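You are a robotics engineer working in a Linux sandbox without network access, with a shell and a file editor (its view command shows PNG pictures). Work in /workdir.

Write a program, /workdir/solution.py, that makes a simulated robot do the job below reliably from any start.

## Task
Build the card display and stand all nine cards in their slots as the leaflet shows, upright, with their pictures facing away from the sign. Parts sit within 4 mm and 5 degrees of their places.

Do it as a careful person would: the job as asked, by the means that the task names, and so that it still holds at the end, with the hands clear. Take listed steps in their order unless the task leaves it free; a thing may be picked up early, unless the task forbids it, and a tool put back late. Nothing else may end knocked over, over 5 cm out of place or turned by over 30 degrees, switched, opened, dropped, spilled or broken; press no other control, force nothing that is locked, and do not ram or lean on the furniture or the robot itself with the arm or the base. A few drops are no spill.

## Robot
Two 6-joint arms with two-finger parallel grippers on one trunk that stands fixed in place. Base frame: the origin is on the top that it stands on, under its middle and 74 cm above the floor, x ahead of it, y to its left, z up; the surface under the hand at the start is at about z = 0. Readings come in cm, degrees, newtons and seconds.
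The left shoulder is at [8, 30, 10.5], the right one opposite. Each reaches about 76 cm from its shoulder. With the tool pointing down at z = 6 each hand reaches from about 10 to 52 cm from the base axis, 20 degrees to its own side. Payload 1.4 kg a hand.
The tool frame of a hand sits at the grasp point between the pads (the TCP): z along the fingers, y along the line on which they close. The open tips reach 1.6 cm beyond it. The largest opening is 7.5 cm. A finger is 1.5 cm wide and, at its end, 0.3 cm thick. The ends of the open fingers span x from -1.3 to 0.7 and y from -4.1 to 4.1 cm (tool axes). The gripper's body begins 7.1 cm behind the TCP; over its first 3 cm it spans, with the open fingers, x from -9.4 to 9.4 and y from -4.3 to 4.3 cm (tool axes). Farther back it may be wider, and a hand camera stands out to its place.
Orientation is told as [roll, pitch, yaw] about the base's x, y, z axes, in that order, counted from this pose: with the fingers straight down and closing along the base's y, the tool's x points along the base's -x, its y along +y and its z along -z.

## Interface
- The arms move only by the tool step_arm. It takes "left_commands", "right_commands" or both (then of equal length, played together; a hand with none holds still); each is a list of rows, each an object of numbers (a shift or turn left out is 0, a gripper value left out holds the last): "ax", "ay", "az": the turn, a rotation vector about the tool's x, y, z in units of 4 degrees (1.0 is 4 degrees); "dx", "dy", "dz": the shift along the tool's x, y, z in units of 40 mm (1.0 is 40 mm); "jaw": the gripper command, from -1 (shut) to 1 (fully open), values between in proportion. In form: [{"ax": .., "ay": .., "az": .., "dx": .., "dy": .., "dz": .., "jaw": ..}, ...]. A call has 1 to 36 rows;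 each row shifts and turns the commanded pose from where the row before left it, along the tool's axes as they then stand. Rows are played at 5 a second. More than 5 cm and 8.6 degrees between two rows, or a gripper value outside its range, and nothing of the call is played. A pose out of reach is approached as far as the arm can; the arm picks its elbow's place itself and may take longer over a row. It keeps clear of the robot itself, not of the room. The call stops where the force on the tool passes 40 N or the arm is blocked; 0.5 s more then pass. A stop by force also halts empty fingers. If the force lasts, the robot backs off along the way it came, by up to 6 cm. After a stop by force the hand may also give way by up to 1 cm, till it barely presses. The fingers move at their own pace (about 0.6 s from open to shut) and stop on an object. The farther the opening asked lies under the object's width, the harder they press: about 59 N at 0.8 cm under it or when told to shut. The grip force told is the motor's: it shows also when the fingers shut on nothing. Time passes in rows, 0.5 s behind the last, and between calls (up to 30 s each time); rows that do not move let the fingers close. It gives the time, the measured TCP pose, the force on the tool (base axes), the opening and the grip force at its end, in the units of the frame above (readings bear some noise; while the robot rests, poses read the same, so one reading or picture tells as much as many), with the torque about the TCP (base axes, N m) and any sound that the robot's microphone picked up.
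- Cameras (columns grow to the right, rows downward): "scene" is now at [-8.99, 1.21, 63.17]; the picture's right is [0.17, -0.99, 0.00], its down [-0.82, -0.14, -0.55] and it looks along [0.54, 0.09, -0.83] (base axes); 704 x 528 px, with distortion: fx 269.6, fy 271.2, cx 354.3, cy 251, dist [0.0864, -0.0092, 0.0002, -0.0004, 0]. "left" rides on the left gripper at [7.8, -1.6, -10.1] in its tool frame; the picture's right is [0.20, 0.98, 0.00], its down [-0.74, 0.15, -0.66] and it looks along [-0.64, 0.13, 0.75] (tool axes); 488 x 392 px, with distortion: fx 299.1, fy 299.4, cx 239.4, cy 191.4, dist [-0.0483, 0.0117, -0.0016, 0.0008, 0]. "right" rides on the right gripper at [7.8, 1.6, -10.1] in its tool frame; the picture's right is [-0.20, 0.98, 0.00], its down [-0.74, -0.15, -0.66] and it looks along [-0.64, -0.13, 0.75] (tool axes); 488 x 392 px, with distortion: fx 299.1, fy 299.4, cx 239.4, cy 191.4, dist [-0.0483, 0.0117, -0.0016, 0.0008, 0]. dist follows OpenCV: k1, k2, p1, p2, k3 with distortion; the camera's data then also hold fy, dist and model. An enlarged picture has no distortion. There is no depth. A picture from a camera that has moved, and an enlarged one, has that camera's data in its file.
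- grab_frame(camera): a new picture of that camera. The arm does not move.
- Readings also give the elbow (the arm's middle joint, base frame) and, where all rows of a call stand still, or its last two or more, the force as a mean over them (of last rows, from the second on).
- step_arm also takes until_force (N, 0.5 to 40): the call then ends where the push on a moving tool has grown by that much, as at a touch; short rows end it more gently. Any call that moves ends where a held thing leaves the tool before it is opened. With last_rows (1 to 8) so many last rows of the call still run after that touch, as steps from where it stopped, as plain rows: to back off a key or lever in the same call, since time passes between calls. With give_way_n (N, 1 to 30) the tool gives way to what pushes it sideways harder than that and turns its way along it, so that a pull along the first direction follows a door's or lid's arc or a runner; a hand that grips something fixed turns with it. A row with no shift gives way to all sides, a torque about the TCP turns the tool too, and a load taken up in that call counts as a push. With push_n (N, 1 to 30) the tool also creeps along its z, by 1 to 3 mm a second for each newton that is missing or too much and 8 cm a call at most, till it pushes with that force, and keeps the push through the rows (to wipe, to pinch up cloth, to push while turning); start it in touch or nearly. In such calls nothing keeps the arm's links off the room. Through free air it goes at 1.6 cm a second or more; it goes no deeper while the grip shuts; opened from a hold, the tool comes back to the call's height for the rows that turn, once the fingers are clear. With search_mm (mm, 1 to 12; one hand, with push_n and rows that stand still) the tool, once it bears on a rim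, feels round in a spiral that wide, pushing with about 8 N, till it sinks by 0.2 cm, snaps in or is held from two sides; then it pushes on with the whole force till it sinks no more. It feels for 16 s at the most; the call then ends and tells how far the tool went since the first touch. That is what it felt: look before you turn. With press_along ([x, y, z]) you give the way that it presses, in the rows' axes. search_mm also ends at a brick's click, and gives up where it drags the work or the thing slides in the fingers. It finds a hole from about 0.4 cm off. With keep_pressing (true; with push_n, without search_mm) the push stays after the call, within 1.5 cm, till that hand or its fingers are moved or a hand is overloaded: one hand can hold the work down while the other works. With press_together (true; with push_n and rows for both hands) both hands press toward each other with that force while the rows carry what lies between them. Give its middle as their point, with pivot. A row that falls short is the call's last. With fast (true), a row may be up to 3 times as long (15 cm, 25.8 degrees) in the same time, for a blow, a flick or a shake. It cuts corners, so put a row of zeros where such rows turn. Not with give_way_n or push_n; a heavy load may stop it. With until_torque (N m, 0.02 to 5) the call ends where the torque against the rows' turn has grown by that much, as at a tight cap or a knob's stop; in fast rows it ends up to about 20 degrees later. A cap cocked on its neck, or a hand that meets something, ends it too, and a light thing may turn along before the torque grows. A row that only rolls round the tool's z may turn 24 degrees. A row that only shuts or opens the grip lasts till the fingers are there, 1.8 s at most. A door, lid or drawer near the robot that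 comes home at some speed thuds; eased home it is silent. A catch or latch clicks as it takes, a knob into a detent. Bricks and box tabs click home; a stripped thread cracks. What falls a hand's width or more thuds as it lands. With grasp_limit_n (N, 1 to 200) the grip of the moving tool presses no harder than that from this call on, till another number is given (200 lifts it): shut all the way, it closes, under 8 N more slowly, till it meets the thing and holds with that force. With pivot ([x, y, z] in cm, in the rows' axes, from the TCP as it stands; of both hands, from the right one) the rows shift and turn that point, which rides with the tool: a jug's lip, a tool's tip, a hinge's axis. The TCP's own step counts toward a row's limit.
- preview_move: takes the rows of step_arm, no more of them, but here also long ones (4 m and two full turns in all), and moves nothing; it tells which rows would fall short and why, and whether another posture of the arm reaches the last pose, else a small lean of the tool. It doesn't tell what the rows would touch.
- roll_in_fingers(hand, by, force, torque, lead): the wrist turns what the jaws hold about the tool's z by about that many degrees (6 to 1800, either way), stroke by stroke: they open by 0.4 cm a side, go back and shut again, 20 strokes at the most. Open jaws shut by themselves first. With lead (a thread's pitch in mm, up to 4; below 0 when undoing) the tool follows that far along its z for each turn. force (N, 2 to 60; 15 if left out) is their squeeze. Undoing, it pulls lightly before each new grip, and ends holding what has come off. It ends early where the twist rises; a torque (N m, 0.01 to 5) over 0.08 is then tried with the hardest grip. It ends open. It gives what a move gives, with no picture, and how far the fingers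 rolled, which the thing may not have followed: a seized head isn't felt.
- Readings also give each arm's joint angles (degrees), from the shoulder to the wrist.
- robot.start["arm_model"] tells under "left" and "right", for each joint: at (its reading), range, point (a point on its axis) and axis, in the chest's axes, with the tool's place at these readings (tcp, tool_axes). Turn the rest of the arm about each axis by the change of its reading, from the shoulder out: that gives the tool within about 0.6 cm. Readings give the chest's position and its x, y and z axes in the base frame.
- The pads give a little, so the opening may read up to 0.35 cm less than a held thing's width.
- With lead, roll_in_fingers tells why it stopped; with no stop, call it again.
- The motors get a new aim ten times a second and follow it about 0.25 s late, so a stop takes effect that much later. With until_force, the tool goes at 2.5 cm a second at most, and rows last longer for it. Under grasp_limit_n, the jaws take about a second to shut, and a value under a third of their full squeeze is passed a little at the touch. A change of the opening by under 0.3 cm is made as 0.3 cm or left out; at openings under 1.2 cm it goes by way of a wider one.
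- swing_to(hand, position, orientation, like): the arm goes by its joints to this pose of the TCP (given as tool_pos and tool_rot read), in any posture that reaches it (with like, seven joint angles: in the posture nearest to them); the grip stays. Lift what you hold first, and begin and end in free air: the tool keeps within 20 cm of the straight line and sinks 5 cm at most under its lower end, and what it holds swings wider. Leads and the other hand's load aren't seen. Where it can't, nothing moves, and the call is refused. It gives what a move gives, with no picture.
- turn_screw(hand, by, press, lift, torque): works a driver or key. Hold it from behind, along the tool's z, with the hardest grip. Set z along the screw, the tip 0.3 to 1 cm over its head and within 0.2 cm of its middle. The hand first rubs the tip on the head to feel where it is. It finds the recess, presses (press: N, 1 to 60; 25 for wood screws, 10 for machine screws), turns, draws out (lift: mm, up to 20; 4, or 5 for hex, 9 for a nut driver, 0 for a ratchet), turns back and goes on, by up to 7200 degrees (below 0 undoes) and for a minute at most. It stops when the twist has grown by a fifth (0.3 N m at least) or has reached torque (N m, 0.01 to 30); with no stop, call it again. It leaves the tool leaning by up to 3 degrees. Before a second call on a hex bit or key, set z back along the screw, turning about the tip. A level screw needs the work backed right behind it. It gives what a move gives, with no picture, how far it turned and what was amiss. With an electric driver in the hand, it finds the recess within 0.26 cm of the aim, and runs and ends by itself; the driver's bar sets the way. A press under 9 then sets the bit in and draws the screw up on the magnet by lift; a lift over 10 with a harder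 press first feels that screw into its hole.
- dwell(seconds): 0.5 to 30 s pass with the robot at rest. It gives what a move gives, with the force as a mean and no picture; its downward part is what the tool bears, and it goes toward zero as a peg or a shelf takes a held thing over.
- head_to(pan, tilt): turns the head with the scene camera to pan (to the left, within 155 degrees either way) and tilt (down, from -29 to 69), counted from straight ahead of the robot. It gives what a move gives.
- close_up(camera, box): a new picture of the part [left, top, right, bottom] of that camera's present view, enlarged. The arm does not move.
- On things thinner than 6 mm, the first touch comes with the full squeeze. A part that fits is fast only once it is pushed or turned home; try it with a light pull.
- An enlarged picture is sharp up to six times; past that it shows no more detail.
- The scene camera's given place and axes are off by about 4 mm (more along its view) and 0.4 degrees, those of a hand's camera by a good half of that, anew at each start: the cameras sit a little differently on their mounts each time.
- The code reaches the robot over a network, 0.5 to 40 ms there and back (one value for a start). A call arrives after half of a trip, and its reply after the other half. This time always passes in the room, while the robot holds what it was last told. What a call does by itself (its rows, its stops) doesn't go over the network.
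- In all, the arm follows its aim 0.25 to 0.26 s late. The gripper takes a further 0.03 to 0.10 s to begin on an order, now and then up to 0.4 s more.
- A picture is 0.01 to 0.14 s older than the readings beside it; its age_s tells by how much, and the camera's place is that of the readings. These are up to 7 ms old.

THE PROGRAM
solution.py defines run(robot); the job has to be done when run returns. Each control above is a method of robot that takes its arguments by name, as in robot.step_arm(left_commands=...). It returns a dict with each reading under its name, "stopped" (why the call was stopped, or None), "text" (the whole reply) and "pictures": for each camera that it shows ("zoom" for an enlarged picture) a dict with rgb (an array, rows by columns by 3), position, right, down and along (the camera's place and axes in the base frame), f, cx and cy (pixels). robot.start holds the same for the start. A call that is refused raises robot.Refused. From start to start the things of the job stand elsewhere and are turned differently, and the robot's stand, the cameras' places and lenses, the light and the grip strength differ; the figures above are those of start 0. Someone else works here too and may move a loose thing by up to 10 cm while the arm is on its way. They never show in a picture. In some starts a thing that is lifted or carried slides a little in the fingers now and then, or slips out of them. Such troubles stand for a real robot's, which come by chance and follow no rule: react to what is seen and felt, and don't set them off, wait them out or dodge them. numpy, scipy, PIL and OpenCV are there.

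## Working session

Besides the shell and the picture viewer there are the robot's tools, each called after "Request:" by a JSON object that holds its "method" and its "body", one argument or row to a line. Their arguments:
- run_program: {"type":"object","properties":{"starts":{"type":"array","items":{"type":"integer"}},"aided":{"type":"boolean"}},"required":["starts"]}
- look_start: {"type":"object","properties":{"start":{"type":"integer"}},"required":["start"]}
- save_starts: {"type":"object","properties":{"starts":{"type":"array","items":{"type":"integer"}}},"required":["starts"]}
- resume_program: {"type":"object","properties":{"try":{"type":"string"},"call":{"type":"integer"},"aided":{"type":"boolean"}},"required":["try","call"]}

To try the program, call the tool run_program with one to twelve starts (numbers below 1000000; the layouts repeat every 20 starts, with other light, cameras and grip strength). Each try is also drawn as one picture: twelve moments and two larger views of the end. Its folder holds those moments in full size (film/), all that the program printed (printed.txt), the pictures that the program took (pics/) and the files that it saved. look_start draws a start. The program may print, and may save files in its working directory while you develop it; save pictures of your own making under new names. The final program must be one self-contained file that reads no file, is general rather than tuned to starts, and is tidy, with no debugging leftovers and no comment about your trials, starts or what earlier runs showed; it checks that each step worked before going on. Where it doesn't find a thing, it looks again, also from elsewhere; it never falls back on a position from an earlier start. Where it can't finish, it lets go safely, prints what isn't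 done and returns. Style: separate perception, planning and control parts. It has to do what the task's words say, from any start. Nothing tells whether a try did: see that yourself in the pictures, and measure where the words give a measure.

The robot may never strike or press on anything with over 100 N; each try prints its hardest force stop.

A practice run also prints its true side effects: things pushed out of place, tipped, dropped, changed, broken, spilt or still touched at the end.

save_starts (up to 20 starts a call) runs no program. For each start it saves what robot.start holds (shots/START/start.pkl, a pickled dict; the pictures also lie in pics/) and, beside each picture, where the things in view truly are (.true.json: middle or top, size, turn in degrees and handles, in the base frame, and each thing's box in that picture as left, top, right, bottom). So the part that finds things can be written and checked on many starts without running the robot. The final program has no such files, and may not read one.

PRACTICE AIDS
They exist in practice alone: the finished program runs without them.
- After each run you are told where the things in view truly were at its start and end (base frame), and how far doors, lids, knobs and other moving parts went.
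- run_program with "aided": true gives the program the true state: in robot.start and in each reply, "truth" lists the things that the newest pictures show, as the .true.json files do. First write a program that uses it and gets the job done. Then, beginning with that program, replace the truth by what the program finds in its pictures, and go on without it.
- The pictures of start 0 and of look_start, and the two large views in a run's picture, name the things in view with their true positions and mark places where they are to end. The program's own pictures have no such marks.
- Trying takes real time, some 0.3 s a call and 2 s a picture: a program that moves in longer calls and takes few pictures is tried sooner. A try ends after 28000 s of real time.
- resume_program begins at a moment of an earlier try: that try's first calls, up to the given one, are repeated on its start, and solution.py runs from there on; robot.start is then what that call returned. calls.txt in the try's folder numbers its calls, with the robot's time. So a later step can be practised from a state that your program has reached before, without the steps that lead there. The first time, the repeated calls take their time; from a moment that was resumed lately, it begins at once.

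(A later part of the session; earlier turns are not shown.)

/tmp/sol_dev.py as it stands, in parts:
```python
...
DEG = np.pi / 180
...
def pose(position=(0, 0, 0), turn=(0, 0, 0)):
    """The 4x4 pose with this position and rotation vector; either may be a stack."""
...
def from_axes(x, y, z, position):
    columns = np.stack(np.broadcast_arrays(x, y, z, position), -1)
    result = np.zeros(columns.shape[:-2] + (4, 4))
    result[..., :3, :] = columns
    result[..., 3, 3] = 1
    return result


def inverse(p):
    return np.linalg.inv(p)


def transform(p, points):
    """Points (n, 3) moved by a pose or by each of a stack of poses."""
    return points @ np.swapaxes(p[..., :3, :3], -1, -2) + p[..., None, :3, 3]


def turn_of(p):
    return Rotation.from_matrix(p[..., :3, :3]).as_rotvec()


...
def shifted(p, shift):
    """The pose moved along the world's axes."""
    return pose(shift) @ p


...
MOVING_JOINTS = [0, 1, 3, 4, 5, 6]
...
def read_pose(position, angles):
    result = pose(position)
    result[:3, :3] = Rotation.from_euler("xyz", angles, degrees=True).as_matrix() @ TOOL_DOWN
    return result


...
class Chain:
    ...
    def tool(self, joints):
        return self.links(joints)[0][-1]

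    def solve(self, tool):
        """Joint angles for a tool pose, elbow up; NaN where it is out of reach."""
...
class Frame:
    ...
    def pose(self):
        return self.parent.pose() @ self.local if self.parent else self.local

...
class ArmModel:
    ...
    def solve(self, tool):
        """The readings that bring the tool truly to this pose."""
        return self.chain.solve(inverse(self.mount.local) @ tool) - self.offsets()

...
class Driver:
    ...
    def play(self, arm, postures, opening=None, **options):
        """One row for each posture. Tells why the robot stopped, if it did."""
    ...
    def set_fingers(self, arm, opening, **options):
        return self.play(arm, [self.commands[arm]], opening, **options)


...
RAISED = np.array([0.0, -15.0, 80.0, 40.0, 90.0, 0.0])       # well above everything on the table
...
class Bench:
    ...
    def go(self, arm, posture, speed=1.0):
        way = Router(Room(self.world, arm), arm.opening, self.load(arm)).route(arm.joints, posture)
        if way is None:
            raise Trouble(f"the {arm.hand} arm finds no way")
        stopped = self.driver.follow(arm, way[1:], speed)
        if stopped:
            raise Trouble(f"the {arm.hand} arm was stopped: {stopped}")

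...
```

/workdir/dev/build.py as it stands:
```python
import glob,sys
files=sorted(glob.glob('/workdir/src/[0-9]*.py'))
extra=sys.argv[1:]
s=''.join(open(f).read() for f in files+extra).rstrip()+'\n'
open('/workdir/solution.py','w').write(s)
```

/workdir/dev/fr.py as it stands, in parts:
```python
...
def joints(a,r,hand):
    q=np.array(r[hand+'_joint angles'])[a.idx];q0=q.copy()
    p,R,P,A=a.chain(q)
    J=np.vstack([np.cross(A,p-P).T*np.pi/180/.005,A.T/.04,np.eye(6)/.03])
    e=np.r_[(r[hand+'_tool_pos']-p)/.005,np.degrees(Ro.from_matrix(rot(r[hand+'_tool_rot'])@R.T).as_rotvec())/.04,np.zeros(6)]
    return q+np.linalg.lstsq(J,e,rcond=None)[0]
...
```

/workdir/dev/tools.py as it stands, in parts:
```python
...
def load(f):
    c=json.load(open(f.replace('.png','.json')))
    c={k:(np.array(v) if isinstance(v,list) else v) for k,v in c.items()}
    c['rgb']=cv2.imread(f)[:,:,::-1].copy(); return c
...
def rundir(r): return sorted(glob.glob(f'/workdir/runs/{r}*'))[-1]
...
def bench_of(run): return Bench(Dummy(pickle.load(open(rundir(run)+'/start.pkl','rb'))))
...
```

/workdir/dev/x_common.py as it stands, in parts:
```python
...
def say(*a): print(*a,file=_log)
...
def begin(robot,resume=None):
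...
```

```bash
cd /workdir/dev; cat > t9.py <<'E'
from tools import *
Lg=pickle.load(open(rundir('017')+'/servo.pkl','rb')); b=bench_of('017'); R=b.right; ch=R.chain
for tag,c,r,p in Lg[1:]:
    T=read_pose(r['right_tool_pos'],r['right_tool_rot']); q=ch.solve(T); j=np.array(r['right_joint angles'])[MOVING_JOINTS]
    D=inverse(ch.tool(j))@T
    o='%-6s cmd-j %s | pose-j %s %s'%(tag,c-j,turn_of(D)/DEG,D[:3,3])
    if p is not None: D=inverse(ch.tool(j)@R.given_camera)@p; o+=' | cam-j %s %s'%(turn_of(D)/DEG,D[:3,3])
    print(o)
E
python3 t9.py | cut -c1-170
```

```text
arrive cmd-j [ 0.14  0.6  -0.45  0.9  -0.21 -0.27] | pose-j [-0.07 -0.04 -0.02] [-0.02 -0.01 -0.04] | cam-j [-0.03  0.02  0.04] [-0.01 -0.02 -0.  ]
ramp0  cmd-j [ 0.14  0.6  -0.45  0.6  -0.01 -0.17] | pose-j [ 0.06  0.07 -0.04] [ 0.03 -0.02  0.02] | cam-j [ 0.11 -0.05 -0.04] [-0.04 -0.05 -0.02]
ramp0  cmd-j [ 0.14  0.7  -0.35  0.6  -0.01 -0.07] | pose-j [-0.04  0.17 -0.04] [0.04 0.02 0.04] | cam-j [ 0.11 -0.01  0.03] [-0.03 -0.06 -0.01]
ramp0  cmd-j [ 0.04  0.7  -0.35  0.6  -0.11 -0.07] | pose-j [-0.01  0.06  0.02] [-0.01  0.02 -0.01] | cam-j [0.03 0.01 0.05] [-0.02 -0.02  0.02]
ramp0  cmd-j [-0.06  0.7  -0.35  0.7  -0.01  0.03] | pose-j [0.05 0.06 0.09] [ 0.01 -0.03  0.02] | cam-j [ 0.05 -0.09  0.04] [-0.05  0.   -0.  ]
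ramp0  cmd-j [ 0.04  0.2  -0.25  0.2   0.09  0.13] | pose-j [-0.05  0.06 -0.03] [-0.02  0.02  0.02] | cam-j [ 0.02 -0.01  0.03] [ 0.01 -0.04  0.01]
ramp0  cmd-j [ 0.14  0.3  -0.15  0.3   0.19  0.23] | pose-j [-0.05 -0.04 -0.03] [-0.02  0.    0.01] | cam-j [-0.01 -0.    0.04] [-0.01 -0.04  0.  ]
ramp0  cmd-j [ 0.14  0.4  -0.45  0.5   0.29  0.23] | pose-j [ 0.02  0.06 -0.05] [ 0.   -0.01 -0.01] | cam-j [ 0.02 -0.01  0.  ] [-0.02 -0.04  0.  ]
ramp0  cmd-j [ 0.04  0.5  -0.35  0.5  -0.01 -0.07] | pose-j [-0.01 -0.06 -0.03] [-0.02 -0.04  0.01] | cam-j [-0.03 -0.02  0.04] [-0.06 -0.   -0.  ]
ramp0  cmd-j [ 0.04  0.2  -0.25  0.3  -0.01  0.03] | pose-j [-0.09  0.04 -0.04] [-0.    0.03 -0.01] | cam-j [ 0.05 -0.01  0.02] [-0.01 -0.03 -0.  ]
ramp0  cmd-j [-0.06  0.3  -0.15  0.4   0.09  0.13] | pose-j [-0.04  0.04  0.04] [ 0.02 -0.03  0.  ] | cam-j [ 0.02 -0.11  0.06] [-0.05 -0.01 -0.01]
ramp0  cmd-j [-0.06  0.2  -0.25  0.3  -0.01  0.03] | pose-j [-0.04  0.04  0.04] [ 0.03 -0.01  0.01]
ramp0  cmd-j [ 0.04  0.1  -0.35  0.2  -0.01 -0.07] | pose-j [ 0.01  0.04 -0.04] [ 0.02  0.   -0.02]
ramp0  cmd-j [-0.26  0.1  -0.35  0.1  -0.21 -0.17] | pose-j [0.06 0.04 0.05] [ 0.01 -0.01  0.02]
ramp0  cmd-j [-0.26 -0.1  -0.45  0.   -0.31 -0.27] | pose-j [-0.04 -0.06  0.04] [-0.01 -0.03 -0.04]
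ramp0  cmd-j [-0.16 -0.2  -0.55 -0.1  -0.11 -0.37] | pose-j [ 0.01 -0.05 -0.04] [-0.02 -0.   -0.04]
ramp0  cmd-j [-0.16 -0.2  -0.55 -0.2  -0.01 -0.37] | pose-j [ 0.05  0.06 -0.02] [-0.01 -0.01  0.03]
ramp0  cmd-j [-0.16 -0.4  -0.55 -0.3  -0.21 -0.37] | pose-j [-0.1  -0.05 -0.01] [-0.01 -0.   -0.02]
ramp0  cmd-j [-0.16 -0.4  -0.55 -0.1  -0.11 -0.17] | pose-j [-0.04 -0.04 -0.03] [-0.05 -0.    0.01]
ramp0  cmd-j [-0.26 -0.5  -0.55 -0.2  -0.21 -0.27] | pose-j [-0.04 -0.04 -0.03] [-0.05 -0.02  0.03]
ramp0  cmd-j [-0.36 -0.5  -0.55  0.   -0.31 -0.37] | pose-j [ 0.04  0.06 -0.02] [ 0.03 -0.03  0.01]
ramp0  cmd-j [-0.46 -0.6  -0.45 -0.1  -0.41 -0.47] | pose-j [ 0.03  0.06 -0.01] [ 0.01 -0.04  0.02]
ramp0  cmd-j [-0.36 -0.5  -0.45  0.1  -0.31 -0.17] | pose-j [ 0.08 -0.03  0.07] [-0.01  0.01  0.  ]
ramp0  cmd-j [-0.26 -0.6  -0.45  0.   -0.41 -0.27] | pose-j [-0.08  0.07 -0.01] [0.02 0.02 0.01]
ramp0  cmd-j [-0.36 -0.8   0.05 -0.2  -0.51 -0.37] | pose-j [ 0.   -0.03  0.01] [-0.01 -0.01 -0.03]
ramp1  cmd-j [-0.21 -0.45 -0.1   0.25 -0.36 -0.12] | pose-j [-0.09 -0.03  0.  ] [0.02 0.02 0.02]
ramp1  cmd-j [-0.06 -0.2   0.05  0.4  -0.01  0.03] | pose-j [ 0.07 -0.03 -0.02] [-0.02 -0.03 -0.03]
ramp1  cmd-j [0.19 0.05 0.2  0.55 0.24 0.28] | pose-j [-0.02 -0.03 -0.03] [ 0.01  0.01 -0.02]
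ramp1  cmd-j [ 0.04  0.1   0.35  0.3   0.09 -0.07] | pose-j [0.05 0.05 0.02] [ 0.03 -0.04 -0.01]
ramp1  cmd-j [0.19 0.25 0.1  0.15 0.34 0.18] | pose-j [-0.01 -0.05 -0.  ] [-0.02 -0.02  0.02]
ramp1  cmd-j [0.14 0.4  0.25 0.5  0.39 0.23] | pose-j [ 0.    0.04 -0.04] [ 0.03  0.   -0.01]
ramp1  cmd-j [ 0.09  0.65 -0.1   0.65  0.24  0.08] | pose-j [0.03 0.03 0.06] [0.02 0.   0.03]
ramp1  cmd-j [0.14 0.5  0.05 0.8  0.49 0.23] | pose-j [-0.    0.13  0.04] [ 0.03 -0.02  0.04]
ramp1  cmd-j [-0.01  0.35 -0.1   0.55  0.14  0.08] | pose-j [0.08 0.01 0.06] [-0.01 -0.03  0.01]
ramp1  cmd-j [0.14 0.2  0.05 0.5  0.39 0.23] | pose-j [ 0.04 -0.09  0.04] [-0.04 -0.01 -0.03]
ramp1  cmd-j [-0.01 -0.05 -0.2   0.45  0.14 -0.02] | pose-j [0.03 0.01 0.04] [-0.03 -0.05 -0.02]
ramp1  cmd-j [-0.26 -0.3  -0.45  0.2  -0.11 -0.27] | pose-j [ 0.03 -0.09  0.04] [-0.03 -0.06 -0.04]
ramp1  cmd-j [-0.21 -0.55 -0.6   0.15 -0.26 -0.42] | pose-j [-0.07  0.01 -0.03] [-0.01  0.02 -0.02]
ramp1  cmd-j [-0.46 -0.7  -0.75 -0.1  -0.41 -0.37] | pose-j [-0.06 -0.08 -0.08] [-0.03  0.04 -0.02]
ramp1  cmd-j [-0.41 -0.65 -0.6  -0.05 -0.26 -0.52] | pose-j [0.11 0.13 0.04] [ 0.06 -0.04  0.  ]
ramp1  cmd-j [-0.46 -0.5  -0.55 -0.1  -0.51 -0.17] | pose-j [-0.07  0.03  0.05] [-0.01  0.02  0.02]
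ramp1  cmd-j [-0.21 -0.65 -0.7  -0.25 -0.16 -0.42] | pose-j [ 0.07 -0.05 -0.03] [-0.03 -0.01 -0.01]
ramp1  cmd-j [-0.46 -0.7  -0.45 -0.4  -0.41 -0.17] | pose-j [-0.03 -0.05  0.06] [-0.02 -0.   -0.01]
ramp1  cmd-j [-0.41 -0.65 -0.4  -0.25 -0.36 -0.42] | pose-j [-0.03  0.07  0.01] [ 0.02 -0.02  0.01]
ramp1  cmd-j [-0.66 -0.8  -0.35 -0.3  -0.61 -0.67] | pose-j [0.05 0.07 0.02] [-0.01 -0.    0.01]
ramp1  cmd-j [-0.41 -0.75 -0.4  -0.15 -0.26 -0.42] | pose-j [-0.09  0.1  -0.03] [0.02 0.02 0.02]
ramp1  cmd-j [-0.56 -0.6  -0.65 -0.3  -0.51 -0.57] | pose-j [0.03 0.   0.01] [-0.02 -0.04 -0.02]
ramp1  cmd-j [-0.51 -0.65 -0.5  -0.35 -0.56 -0.32] | pose-j [-0.03 -0.08 -0.03] [-0.    0.   -0.01]
ramp1  cmd-j [-0.36 -0.5  -0.55  0.2  -0.41 -0.47] | pose-j [-0.04  0.04 -0.02] [ 0.01  0.01 -0.02]
still  cmd-j [-0.36 -0.4  -0.55  0.2  -0.41 -0.47] | pose-j [-0.05  0.14 -0.02] [0.03 0.01 0.02]
still  cmd-j [-0.36 -0.4  -0.55  0.2  -0.41 -0.47] | pose-j [-0.05  0.14 -0.02] [0.03 0.01 0.02]
still  cmd-j [-0.36 -0.4  -0.55  0.2  -0.41 -0.47] | pose-j [-0.05  0.14 -0.02] [0.03 0.01 0.02]
still  cmd-j [-0.36 -0.4  -0.55  0.2  -0.41 -0.47] | pose-j [-0.05  0.14 -0.02] [0.03 0.   0.01]
dither cmd-j [-0.12 -0.13 -0.42  0.29 -0.07 -0.16] | pose-j [ 0.05  0.04 -0.01] [-0.   -0.01 -0.  ]
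dither cmd-j [-0.04 -0.2  -0.2   0.21 -0.09 -0.19] | pose-j [ 0.04 -0.03 -0.05] [-0.04 -0.   -0.05]
dither cmd-j [-0.08 -0.22 -0.39  0.42  0.02 -0.17] | pose-j [ 0.02 -0.02 -0.01] [-0.03 -0.02 -0.04]
dither cmd-j [-0.21  0.02 -0.45  0.21 -0.1  -0.16] | pose-j [ 0.02 -0.07  0.02] [-0.03 -0.04 -0.02]
dither cmd-j [-0.16 -0.13 -0.18  0.01 -0.16 -0.22] | pose-j [-0.03 -0.04 -0.02] [-0.02  0.02 -0.03]
dither cmd-j [-0.18 -0.08 -0.42  0.53  0.04 -0.2 ] | pose-j [0.08 0.05 0.12] [ 0.03 -0.06  0.01]
dither cmd-j [-0.42  0.04 -0.24  0.38 -0.27 -0.45] | pose-j [-0.    0.01 -0.05] [ 0.01 -0.04  0.  ]
dither cmd-j [-0.01  0.04 -0.52  0.47  0.02 -0.12] | pose-j [0.07 0.08 0.05] [-0.01 -0.01  0.01]
```

```bash
cd /workdir/dev
cat > x_push.py <<'E'

def run(robot):
    b=begin(robot,('014_start1','cal'))
    R,L,d=b.right,b.left,b.driver
    b.go(L,RAISED)
    def tool_at(p,yaw,lean=0): return pose(p,yaw*DEG*Z)@pose(turn=-lean*DEG*Y)@from_axes(-X,Y,-Z,(0,0,0))
    d.set_fingers(R,0.)
    at=lambda *p:transform(b.base.pose(),np.array([p],float))[0]
    b.go(R,R.solve(tool_at(at(0,11.8,8),43,15)))
    d.play(R,[R.solve(tool_at(at(0,11.8,z),43,15)) for z in (6,4,3,2.3,2.3)])
    for y0 in (11.5,9.5,7.5,5.5):
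        say(d.play(R,[R.solve(tool_at(at(0,y,2.3),43,15)) for y in np.arange(y0,y0-2,-.25)]+[R.solve(tool_at(at(0,y0-1.75,2.3),43,15))]*3),d.reply['right_contact_force'],d.reply.get('right_mean force'))
    d.play(R,[R.solve(tool_at(at(0,4.5,z),43,15)) for z in (3,4,6,8)])
E
python3 build.py x_common.py x_push.py
```

```text
(no output)
```

Request:
{"method": "resume_program", "body": {
  "try": "014_start1",
  "call": 53
}}

```text
start 1: the program ran to its end; ended at 165 s after 9 calls; force stops 0; side effects: none; picture: runs/018_start1/film.png
truly, at the start (base frame, cm): display base middle [43.4, -8.4, 2.5], turned 133.0 degrees; stepped side middle [22.6, 22.3, 6.2], turned 135.0 degrees; sign post middle [10.3, 9.4, 10.5], turned 135.0 degrees; stepped side middle [19.7, 25.1, 6.2], turned 135.0 degrees; sign post middle [10.5, 15.6, 10.5], turned 135.0 degrees; display sign middle [61.3, -20.8, 2.8], turned -138.0 degrees; card shelf middle [74.3, -35.0, 1.3], turned -138.0 degrees; red tree card middle [24.7, 15.1, 5.0], turned 135.0 degrees; blue star card middle [29.1, 7.0, 5.0], turned 135.0 degrees; yellow bauble card middle [17.1, 7.5, 5.0], turned 135.0 degrees; card shelf middle [69.8, -30.1, 1.3], turned -138.0 degrees; green heart card middle [36.7, 14.6, 5.0], turned 135.0 degrees; pink snowman card middle [28.6, 18.9, 5.0], turned 135.0 degrees; purple wreath card middle [32.9, 10.8, 5.0], turned 135.0 degrees; card shelf middle [65.4, -25.2, 1.3], turned -138.0 degrees; orange gift card middle [25.2, 3.2, 5.0], turned 135.0 degrees
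truly, at the end (base frame, cm): display base middle [44.5, -7.2, 2.5], turned 133.0 degrees; stepped side middle [22.6, 22.3, 6.2], turned 135.0 degrees; sign post middle [10.3, 9.4, 10.5], turned 135.0 degrees; stepped side middle [19.7, 25.1, 6.2], turned 135.0 degrees; sign post middle [10.5, 15.6, 10.5], turned 135.0 degrees; display sign middle [61.3, -20.8, 2.8], turned -138.0 degrees; card shelf middle [74.3, -35.0, 1.3], turned -138.0 degrees; red tree card middle [24.7, 15.1, 5.0], turned 135.0 degrees; blue star card middle [29.1, 7.0, 5.0], turned 135.0 degrees; yellow bauble card middle [17.1, 7.5, 5.0], turned 135.0 degrees; card shelf middle [69.8, -30.1, 1.3], turned -138.0 degrees; green heart card middle [36.7, 14.6, 5.0], turned 135.0 degrees; pink snowman card middle [28.6, 18.9, 5.0], turned 135.0 degrees; purple wreath card middle [32.9, 10.8, 5.0], turned 135.0 degrees; card shelf middle [65.4, -25.2, 1.3], turned -138.0 degrees; orange gift card middle [25.2, 3.2, 5.0], turned 135.0 degrees
```

```bash
cd /workdir; cat runs/018*/log.txt
```

```text
None [-3.6, -2.9, 1.3] [-4.14, -3.68, 1.63]
None [-5.9, -5.8, 3.9] [-6.78, -6.34, 4.11]
None [-6.4, -7.4, 3.9] [-6.66, -7.64, 4.78]
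None [-7.1, -7.3, 5.5] [-8.31, -8.95, 6.24]
```

```bash
cd /workdir/dev
cat > x_servo3.py <<'E'

def run(robot):
    b=begin(robot,('014_start1','cal'))
    R,L,d=b.right,b.left,b.driver
    b.go(L,RAISED)
    LOG=[]
    def tool_at(p,yaw,lean=0): return pose(p,yaw*DEG*Z)@pose(turn=-lean*DEG*Y)@from_axes(-X,Y,-Z,(0,0,0))
    rnd=np.random.default_rng(1)
    d.set_fingers(R,0.)
    FS=np.array([.3,.7,.45,.5,.45,.42])
    t0=time.time()
    for p,yaw,lean in (((44,-24,16),10,30),((32,-14,11),100,5)):
        q=R.solve(tool_at(p,yaw,lean)); b.go(R,q)
        def play(tag,rows,t):
            q0=R.joints.copy(); d.play(R,rows); LOG.append((tag,lean,t,q0,np.array(rows),R.joints.copy()))
        errs=[]
        for k in range(3):
            play('bias',[q+s*FS for s in np.repeat([1.5,-1.3,1.1,-.9,.7,-.5,0],2)],q); errs.append(q-R.joints)
        bias=np.mean(errs,0); say(bias,time.time()-t0)
        for k in range(14):
            t=q+rnd.normal(0,.5,6); play('fast',[t+bias+s*FS for s in np.linspace(3,0,24)*(-1)**np.arange(24)],t)
            t=q+rnd.normal(0,.5,6); play('slow',[t+bias+s*FS for s in np.repeat(np.linspace(1.5,0,12)*(-1)**np.arange(12),2)],t)
            t=q+rnd.normal(0,.5,6); play('lag',[t+bias+.55*FS*np.sign(t-R.joints)]*2,t)
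            t=R.joints+rnd.normal(0,.25,6); play('kick',[t+bias+1.3*FS*np.sign(t-R.joints),t+bias,t+bias],t)
            t=R.joints+rnd.normal(0,.25,6); play('kick2',[t+bias+1.*FS*np.sign(t-R.joints)]*2+[t+bias,t+bias],t)
            # descents
            T=R.tool.pose(); qs=R.solve(shifted(T,np.outer(np.linspace(0,-1,7)[1:],Z))); s=np.clip((qs-R.joints)/.1,-1,1)
            play('down',list(qs+bias+.55*FS*s),qs[-1])
        say(time.time()-t0)
    pickle.dump(LOG,open('servo.pkl','wb'))
E
python3 build.py x_common.py x_servo3.py
cat > t9.py <<'E'
from tools import *
Lg=pickle.load(open(rundir(sys.argv[1])+'/servo.pkl','rb')); b=bench_of(sys.argv[1]); ch=b.right.chain
for lean in (30,5):
  for tag in dict.fromkeys(l[0] for l in Lg):
    S=[l for l in Lg if l[0]==tag and l[1]==lean]
    e=np.array([l[5]-l[2] for l in S]); p=np.array([(ch.tool(l[5])-ch.tool(l[2]))[:3,3]*10 for l in S]); sg=np.array([np.sign(l[2]-l[3]) for l in S])
    print(lean,'%-6s'%tag,'mean',e.mean(0),'sd',e.std(0),'over',(e*sg).mean(0),'mm',p.mean(0),p.std(0))
E
```

```text
(no output)
```

Request:
{"method": "resume_program", "body": {
  "try": "014_start1",
  "call": 53
}}

```text
start 1: the program crashed; ended at 160 s after 7 calls; force stops 0; side effects: none; picture: runs/019_start1/film.png
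truly, at the start (base frame, cm): display base middle [43.4, -8.4, 2.5], turned 133.0 degrees; stepped side middle [22.6, 22.3, 6.2], turned 135.0 degrees; sign post middle [10.3, 9.4, 10.5], turned 135.0 degrees; stepped side middle [19.7, 25.1, 6.2], turned 135.0 degrees; sign post middle [10.5, 15.6, 10.5], turned 135.0 degrees; display sign middle [61.3, -20.8, 2.8], turned -138.0 degrees; card shelf middle [74.3, -35.0, 1.3], turned -138.0 degrees; red tree card middle [24.7, 15.1, 5.0], turned 135.0 degrees; blue star card middle [29.1, 7.0, 5.0], turned 135.0 degrees; yellow bauble card middle [17.1, 7.5, 5.0], turned 135.0 degrees; card shelf middle [69.8, -30.1, 1.3], turned -138.0 degrees; green heart card middle [36.7, 14.6, 5.0], turned 135.0 degrees; pink snowman card middle [28.6, 18.9, 5.0], turned 135.0 degrees; purple wreath card middle [32.9, 10.8, 5.0], turned 135.0 degrees; card shelf middle [65.4, -25.2, 1.3], turned -138.0 degrees; orange gift card middle [25.2, 3.2, 5.0], turned 135.0 degrees
truly, at the end (base frame, cm): display base middle [43.4, -8.4, 2.5], turned 133.0 degrees; stepped side middle [22.6, 22.3, 6.2], turned 135.0 degrees; sign post middle [10.3, 9.4, 10.5], turned 135.0 degrees; stepped side middle [19.7, 25.1, 6.2], turned 135.0 degrees; sign post middle [10.5, 15.6, 10.5], turned 135.0 degrees; display sign middle [61.3, -20.8, 2.8], turned -138.0 degrees; card shelf middle [74.3, -35.0, 1.3], turned -138.0 degrees; red tree card middle [24.7, 15.1, 5.0], turned 135.0 degrees; blue star card middle [29.1, 7.0, 5.0], turned 135.0 degrees; yellow bauble card middle [17.1, 7.5, 5.0], turned 135.0 degrees; card shelf middle [69.8, -30.1, 1.3], turned -138.0 degrees; green heart card middle [36.7, 14.6, 5.0], turned 135.0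 degrees; pink snowman card middle [28.6, 18.9, 5.0], turned 135.0 degrees; purple wreath card middle [32.9, 10.8, 5.0], turned 135.0 degrees; card shelf middle [65.4, -25.2, 1.3], turned -138.0 degrees; orange gift card middle [25.2, 3.2, 5.0], turned 135.0 degrees
Traceback (most recent call last):
  File "solution.py", line 1479, in run
    t=q+rnd.normal(0,.5,6); play('fast',[t+bias+s*FS for s in np.linspace(3,0,24)*(-1)**np.arange(24)],t)
                            ~~~~^^^^^^^^^^^^^^^^^^^^^^^^^^^^^^^^^^^^^^^^^^^^^^^^^^^^^^^^^^^^^^^^^^^^^^^^^
  File "solution.py", line 1473, in play
    q0=R.joints.copy(); d.play(R,rows); LOG.append((tag,lean,t,q0,np.array(rows),R.joints.copy()))
                        ~~~~~~^^^^^^^^
  File "solution.py", line 1266, in play
    reply = self.note(self.robot.step_arm(**{arm.hand + "_commands": rows}, **options))
                      ~~~~~~~~~~~~~~~~~~~^^^^^^^^^^^^^^^^^^^^^^^^^^^^^^^^^^^^^^^^^^^^^
  File "solution.py", line 1427, in call
    r=getattr(s._r,name)(**k); s.n+=1; return r
Refused: row 2 steps farther than a row can; nothing moved
```

```bash
cd /workdir/dev; cat ../runs/019*/log.txt; python3 t9.py 019
```

```text
[-0.13 -0.01 -0.23  0.17  0.09  0.01] 4.513521432876587Traceback (most recent call last):
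  File "/workdir/dev/t9.py", line 2, in <module>
    Lg=pickle.load(open(rundir(sys.argv[1])+'/servo.pkl','rb')); b=bench_of(sys.argv[1]); ch=b.right.chain
                   ~~~~^^^^^^^^^^^^^^^^^^^^^^^^^^^^^^^^^^^^^^^
FileNotFoundError: [Errno 2] No such file or directory: '/workdir/runs/019_start1/servo.pkl'
```

```bash
cd /workdir/dev; sed -i 's/np.linspace(3,0,24)/np.linspace(1.8,0,24)/' x_servo3.py; python3 build.py x_common.py x_servo3.py
```

```text
(no output)
```

Request:
{"method": "resume_program", "body": {
  "try": "014_start1",
  "call": 53
}}

```text
start 1: the program ran to its end; ended at 616 s after 178 calls; force stops 0; side effects: none; picture: runs/020_start1/film.png
truly, at the start (base frame, cm): display base middle [43.4, -8.4, 2.5], turned 133.0 degrees; stepped side middle [22.6, 22.3, 6.2], turned 135.0 degrees; sign post middle [10.3, 9.4, 10.5], turned 135.0 degrees; stepped side middle [19.7, 25.1, 6.2], turned 135.0 degrees; sign post middle [10.5, 15.6, 10.5], turned 135.0 degrees; display sign middle [61.3, -20.8, 2.8], turned -138.0 degrees; card shelf middle [74.3, -35.0, 1.3], turned -138.0 degrees; red tree card middle [24.7, 15.1, 5.0], turned 135.0 degrees; blue star card middle [29.1, 7.0, 5.0], turned 135.0 degrees; yellow bauble card middle [17.1, 7.5, 5.0], turned 135.0 degrees; card shelf middle [69.8, -30.1, 1.3], turned -138.0 degrees; green heart card middle [36.7, 14.6, 5.0], turned 135.0 degrees; pink snowman card middle [28.6, 18.9, 5.0], turned 135.0 degrees; purple wreath card middle [32.9, 10.8, 5.0], turned 135.0 degrees; card shelf middle [65.4, -25.2, 1.3], turned -138.0 degrees; orange gift card middle [25.2, 3.2, 5.0], turned 135.0 degrees
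truly, at the end (base frame, cm): display base middle [43.4, -8.4, 2.5], turned 133.0 degrees; stepped side middle [22.6, 22.3, 6.2], turned 135.0 degrees; sign post middle [10.3, 9.4, 10.5], turned 135.0 degrees; stepped side middle [19.7, 25.1, 6.2], turned 135.0 degrees; sign post middle [10.5, 15.6, 10.5], turned 135.0 degrees; display sign middle [61.3, -20.8, 2.8], turned -138.0 degrees; card shelf middle [74.3, -35.0, 1.3], turned -138.0 degrees; red tree card middle [24.7, 15.1, 5.0], turned 135.0 degrees; blue star card middle [29.1, 7.0, 5.0], turned 135.0 degrees; yellow bauble card middle [17.1, 7.5, 5.0], turned 135.0 degrees; card shelf middle [69.8, -30.1, 1.3], turned -138.0 degrees; green heart card middle [36.7, 14.6, 5.0], turned 135.0 degrees; pink snowman card middle [28.6, 18.9, 5.0], turned 135.0 degrees; purple wreath card middle [32.9, 10.8, 5.0], turned 135.0 degrees; card shelf middle [65.4, -25.2, 1.3], turned -138.0 degrees; orange gift card middle [25.2, 3.2, 5.0], turned 135.0 degrees
```

```bash
cd /workdir/dev; cat ../runs/020*/log.txt; python3 t9.py 020
```

```text
[-0.16 -0.03 -0.33  0.23 -0.05 -0.04] 4.1844282150268555
74.25653767585754
[-0.28 -0.69  0.13  0.38 -0.02 -0.11] 78.88743281364441
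151.13752698898315
30 bias   mean [ 0.16  0.03  0.33 -0.23  0.05  0.04] sd [0.08 0.22 0.11 0.1  0.02 0.06] over [-0.12 -0.18 -0.33 -0.23 -0.05 -0.04] mm [-0.35  0.88 -1.79] [0.43 0.58 1.11]
30 fast   mean [ 0.13  0.26 -0.18  0.04  0.05  0.07] sd [0.16 0.1  0.12 0.15 0.14 0.15] over [ 0.01 -0.16  0.18  0.04 -0.04 -0.01] mm [ 0.63  0.89 -0.61] [0.37 0.81 0.87]
30 slow   mean [ 0.2   0.29 -0.16  0.06  0.16  0.15] sd [0.15 0.17 0.18 0.11 0.14 0.14] over [-0.12 -0.03  0.03  0.03 -0.09  0.07] mm [ 0.49  1.05 -0.88] [0.65 0.76 0.81]
30 lag    mean [ 0.19  0.29 -0.29  0.1   0.15  0.13] sd [0.17 0.28 0.33 0.22 0.16 0.16] over [-0.1  -0.18 -0.19 -0.02 -0.02  0.03] mm [ 0.82  1.02 -0.19] [0.99 0.87 1.47]
30 kick   mean [ 0.14  0.09 -0.04  0.02  0.03  0.1 ] sd [0.14 0.2  0.19 0.22 0.18 0.12] over [-0.05  0.06 -0.03  0.11  0.08  0.06] mm [ 0.03  0.89 -0.34] [0.71 0.84 0.96]
30 kick2  mean [ 0.11  0.24 -0.13 -0.08  0.13  0.07] sd [0.15 0.23 0.21 0.23 0.16 0.15] over [-0.03  0.13  0.14  0.17  0.11  0.06] mm [ 0.97  0.57 -0.57] [0.83 0.78 1.03]
30 down   mean [ 0.1   0.13 -0.44  0.21  0.03  0.04] sd [0.05 0.05 0.22 0.18 0.05 0.03] over [-0.1  -0.13 -0.44 -0.21 -0.03 -0.04] mm [0.81 0.73 1.52] [0.38 0.39 0.97]
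5 bias   mean [ 0.28  0.69 -0.13 -0.38  0.02  0.11] sd [0.06 0.15 0.2  0.13 0.02 0.02] over [-0.28 -0.69  0.14 -0.38 -0.01 -0.11] mm [ 0.99  2.56 -2.64] [0.25 0.45 0.48]
5 fast   mean [ 0.01  0.01 -0.06  0.22 -0.06  0.1 ] sd [0.09 0.09 0.17 0.16 0.09 0.15] over [-0.04 -0.01  0.06  0.22 -0.07  0.09] mm [-0.75 -0.23  0.21] [0.62 0.47 0.71]
5 slow   mean [-0.03  0.05 -0.06  0.2  -0.09  0.05] sd [0.09 0.14 0.17 0.11 0.12 0.13] over [-0.04  0.04  0.01 -0.06 -0.08  0.05] mm [-0.56 -0.29 -0.02] [0.53 0.56 0.63]
5 lag    mean [-0.03 -0.01  0.04  0.08 -0.04  0.06] sd [0.13 0.18 0.2  0.2  0.14 0.17] over [ 0.03 -0.09 -0.1   0.01  0.   -0.04] mm [-0.43 -0.36 -0.14] [0.55 0.6  0.87]
5 kick   mean [-0.    0.07  0.03  0.19 -0.08  0.07] sd [0.08 0.1  0.2  0.24 0.12 0.1 ] over [0.   0.05 0.01 0.09 0.06 0.02] mm [-0.95 -0.43 -0.52] [0.63 0.73 0.77]
5 kick2  mean [-0.04  0.07 -0.03  0.23 -0.05  0.01] sd [0.11 0.12 0.09 0.13 0.14 0.11] over [-0.03  0.09  0.03  0.1   0.03  0.04] mm [-0.64 -0.54 -0.23] [0.67 0.61 0.45]
5 down   mean [ 0.01  0.   -0.15  0.2  -0.04  0.02] sd [0.06 0.16 0.22 0.17 0.05 0.05] over [ 0.01  0.   -0.15 -0.2  -0.04  0.02] mm [-0.25  0.03  0.63] [0.51 0.33 0.79]
```

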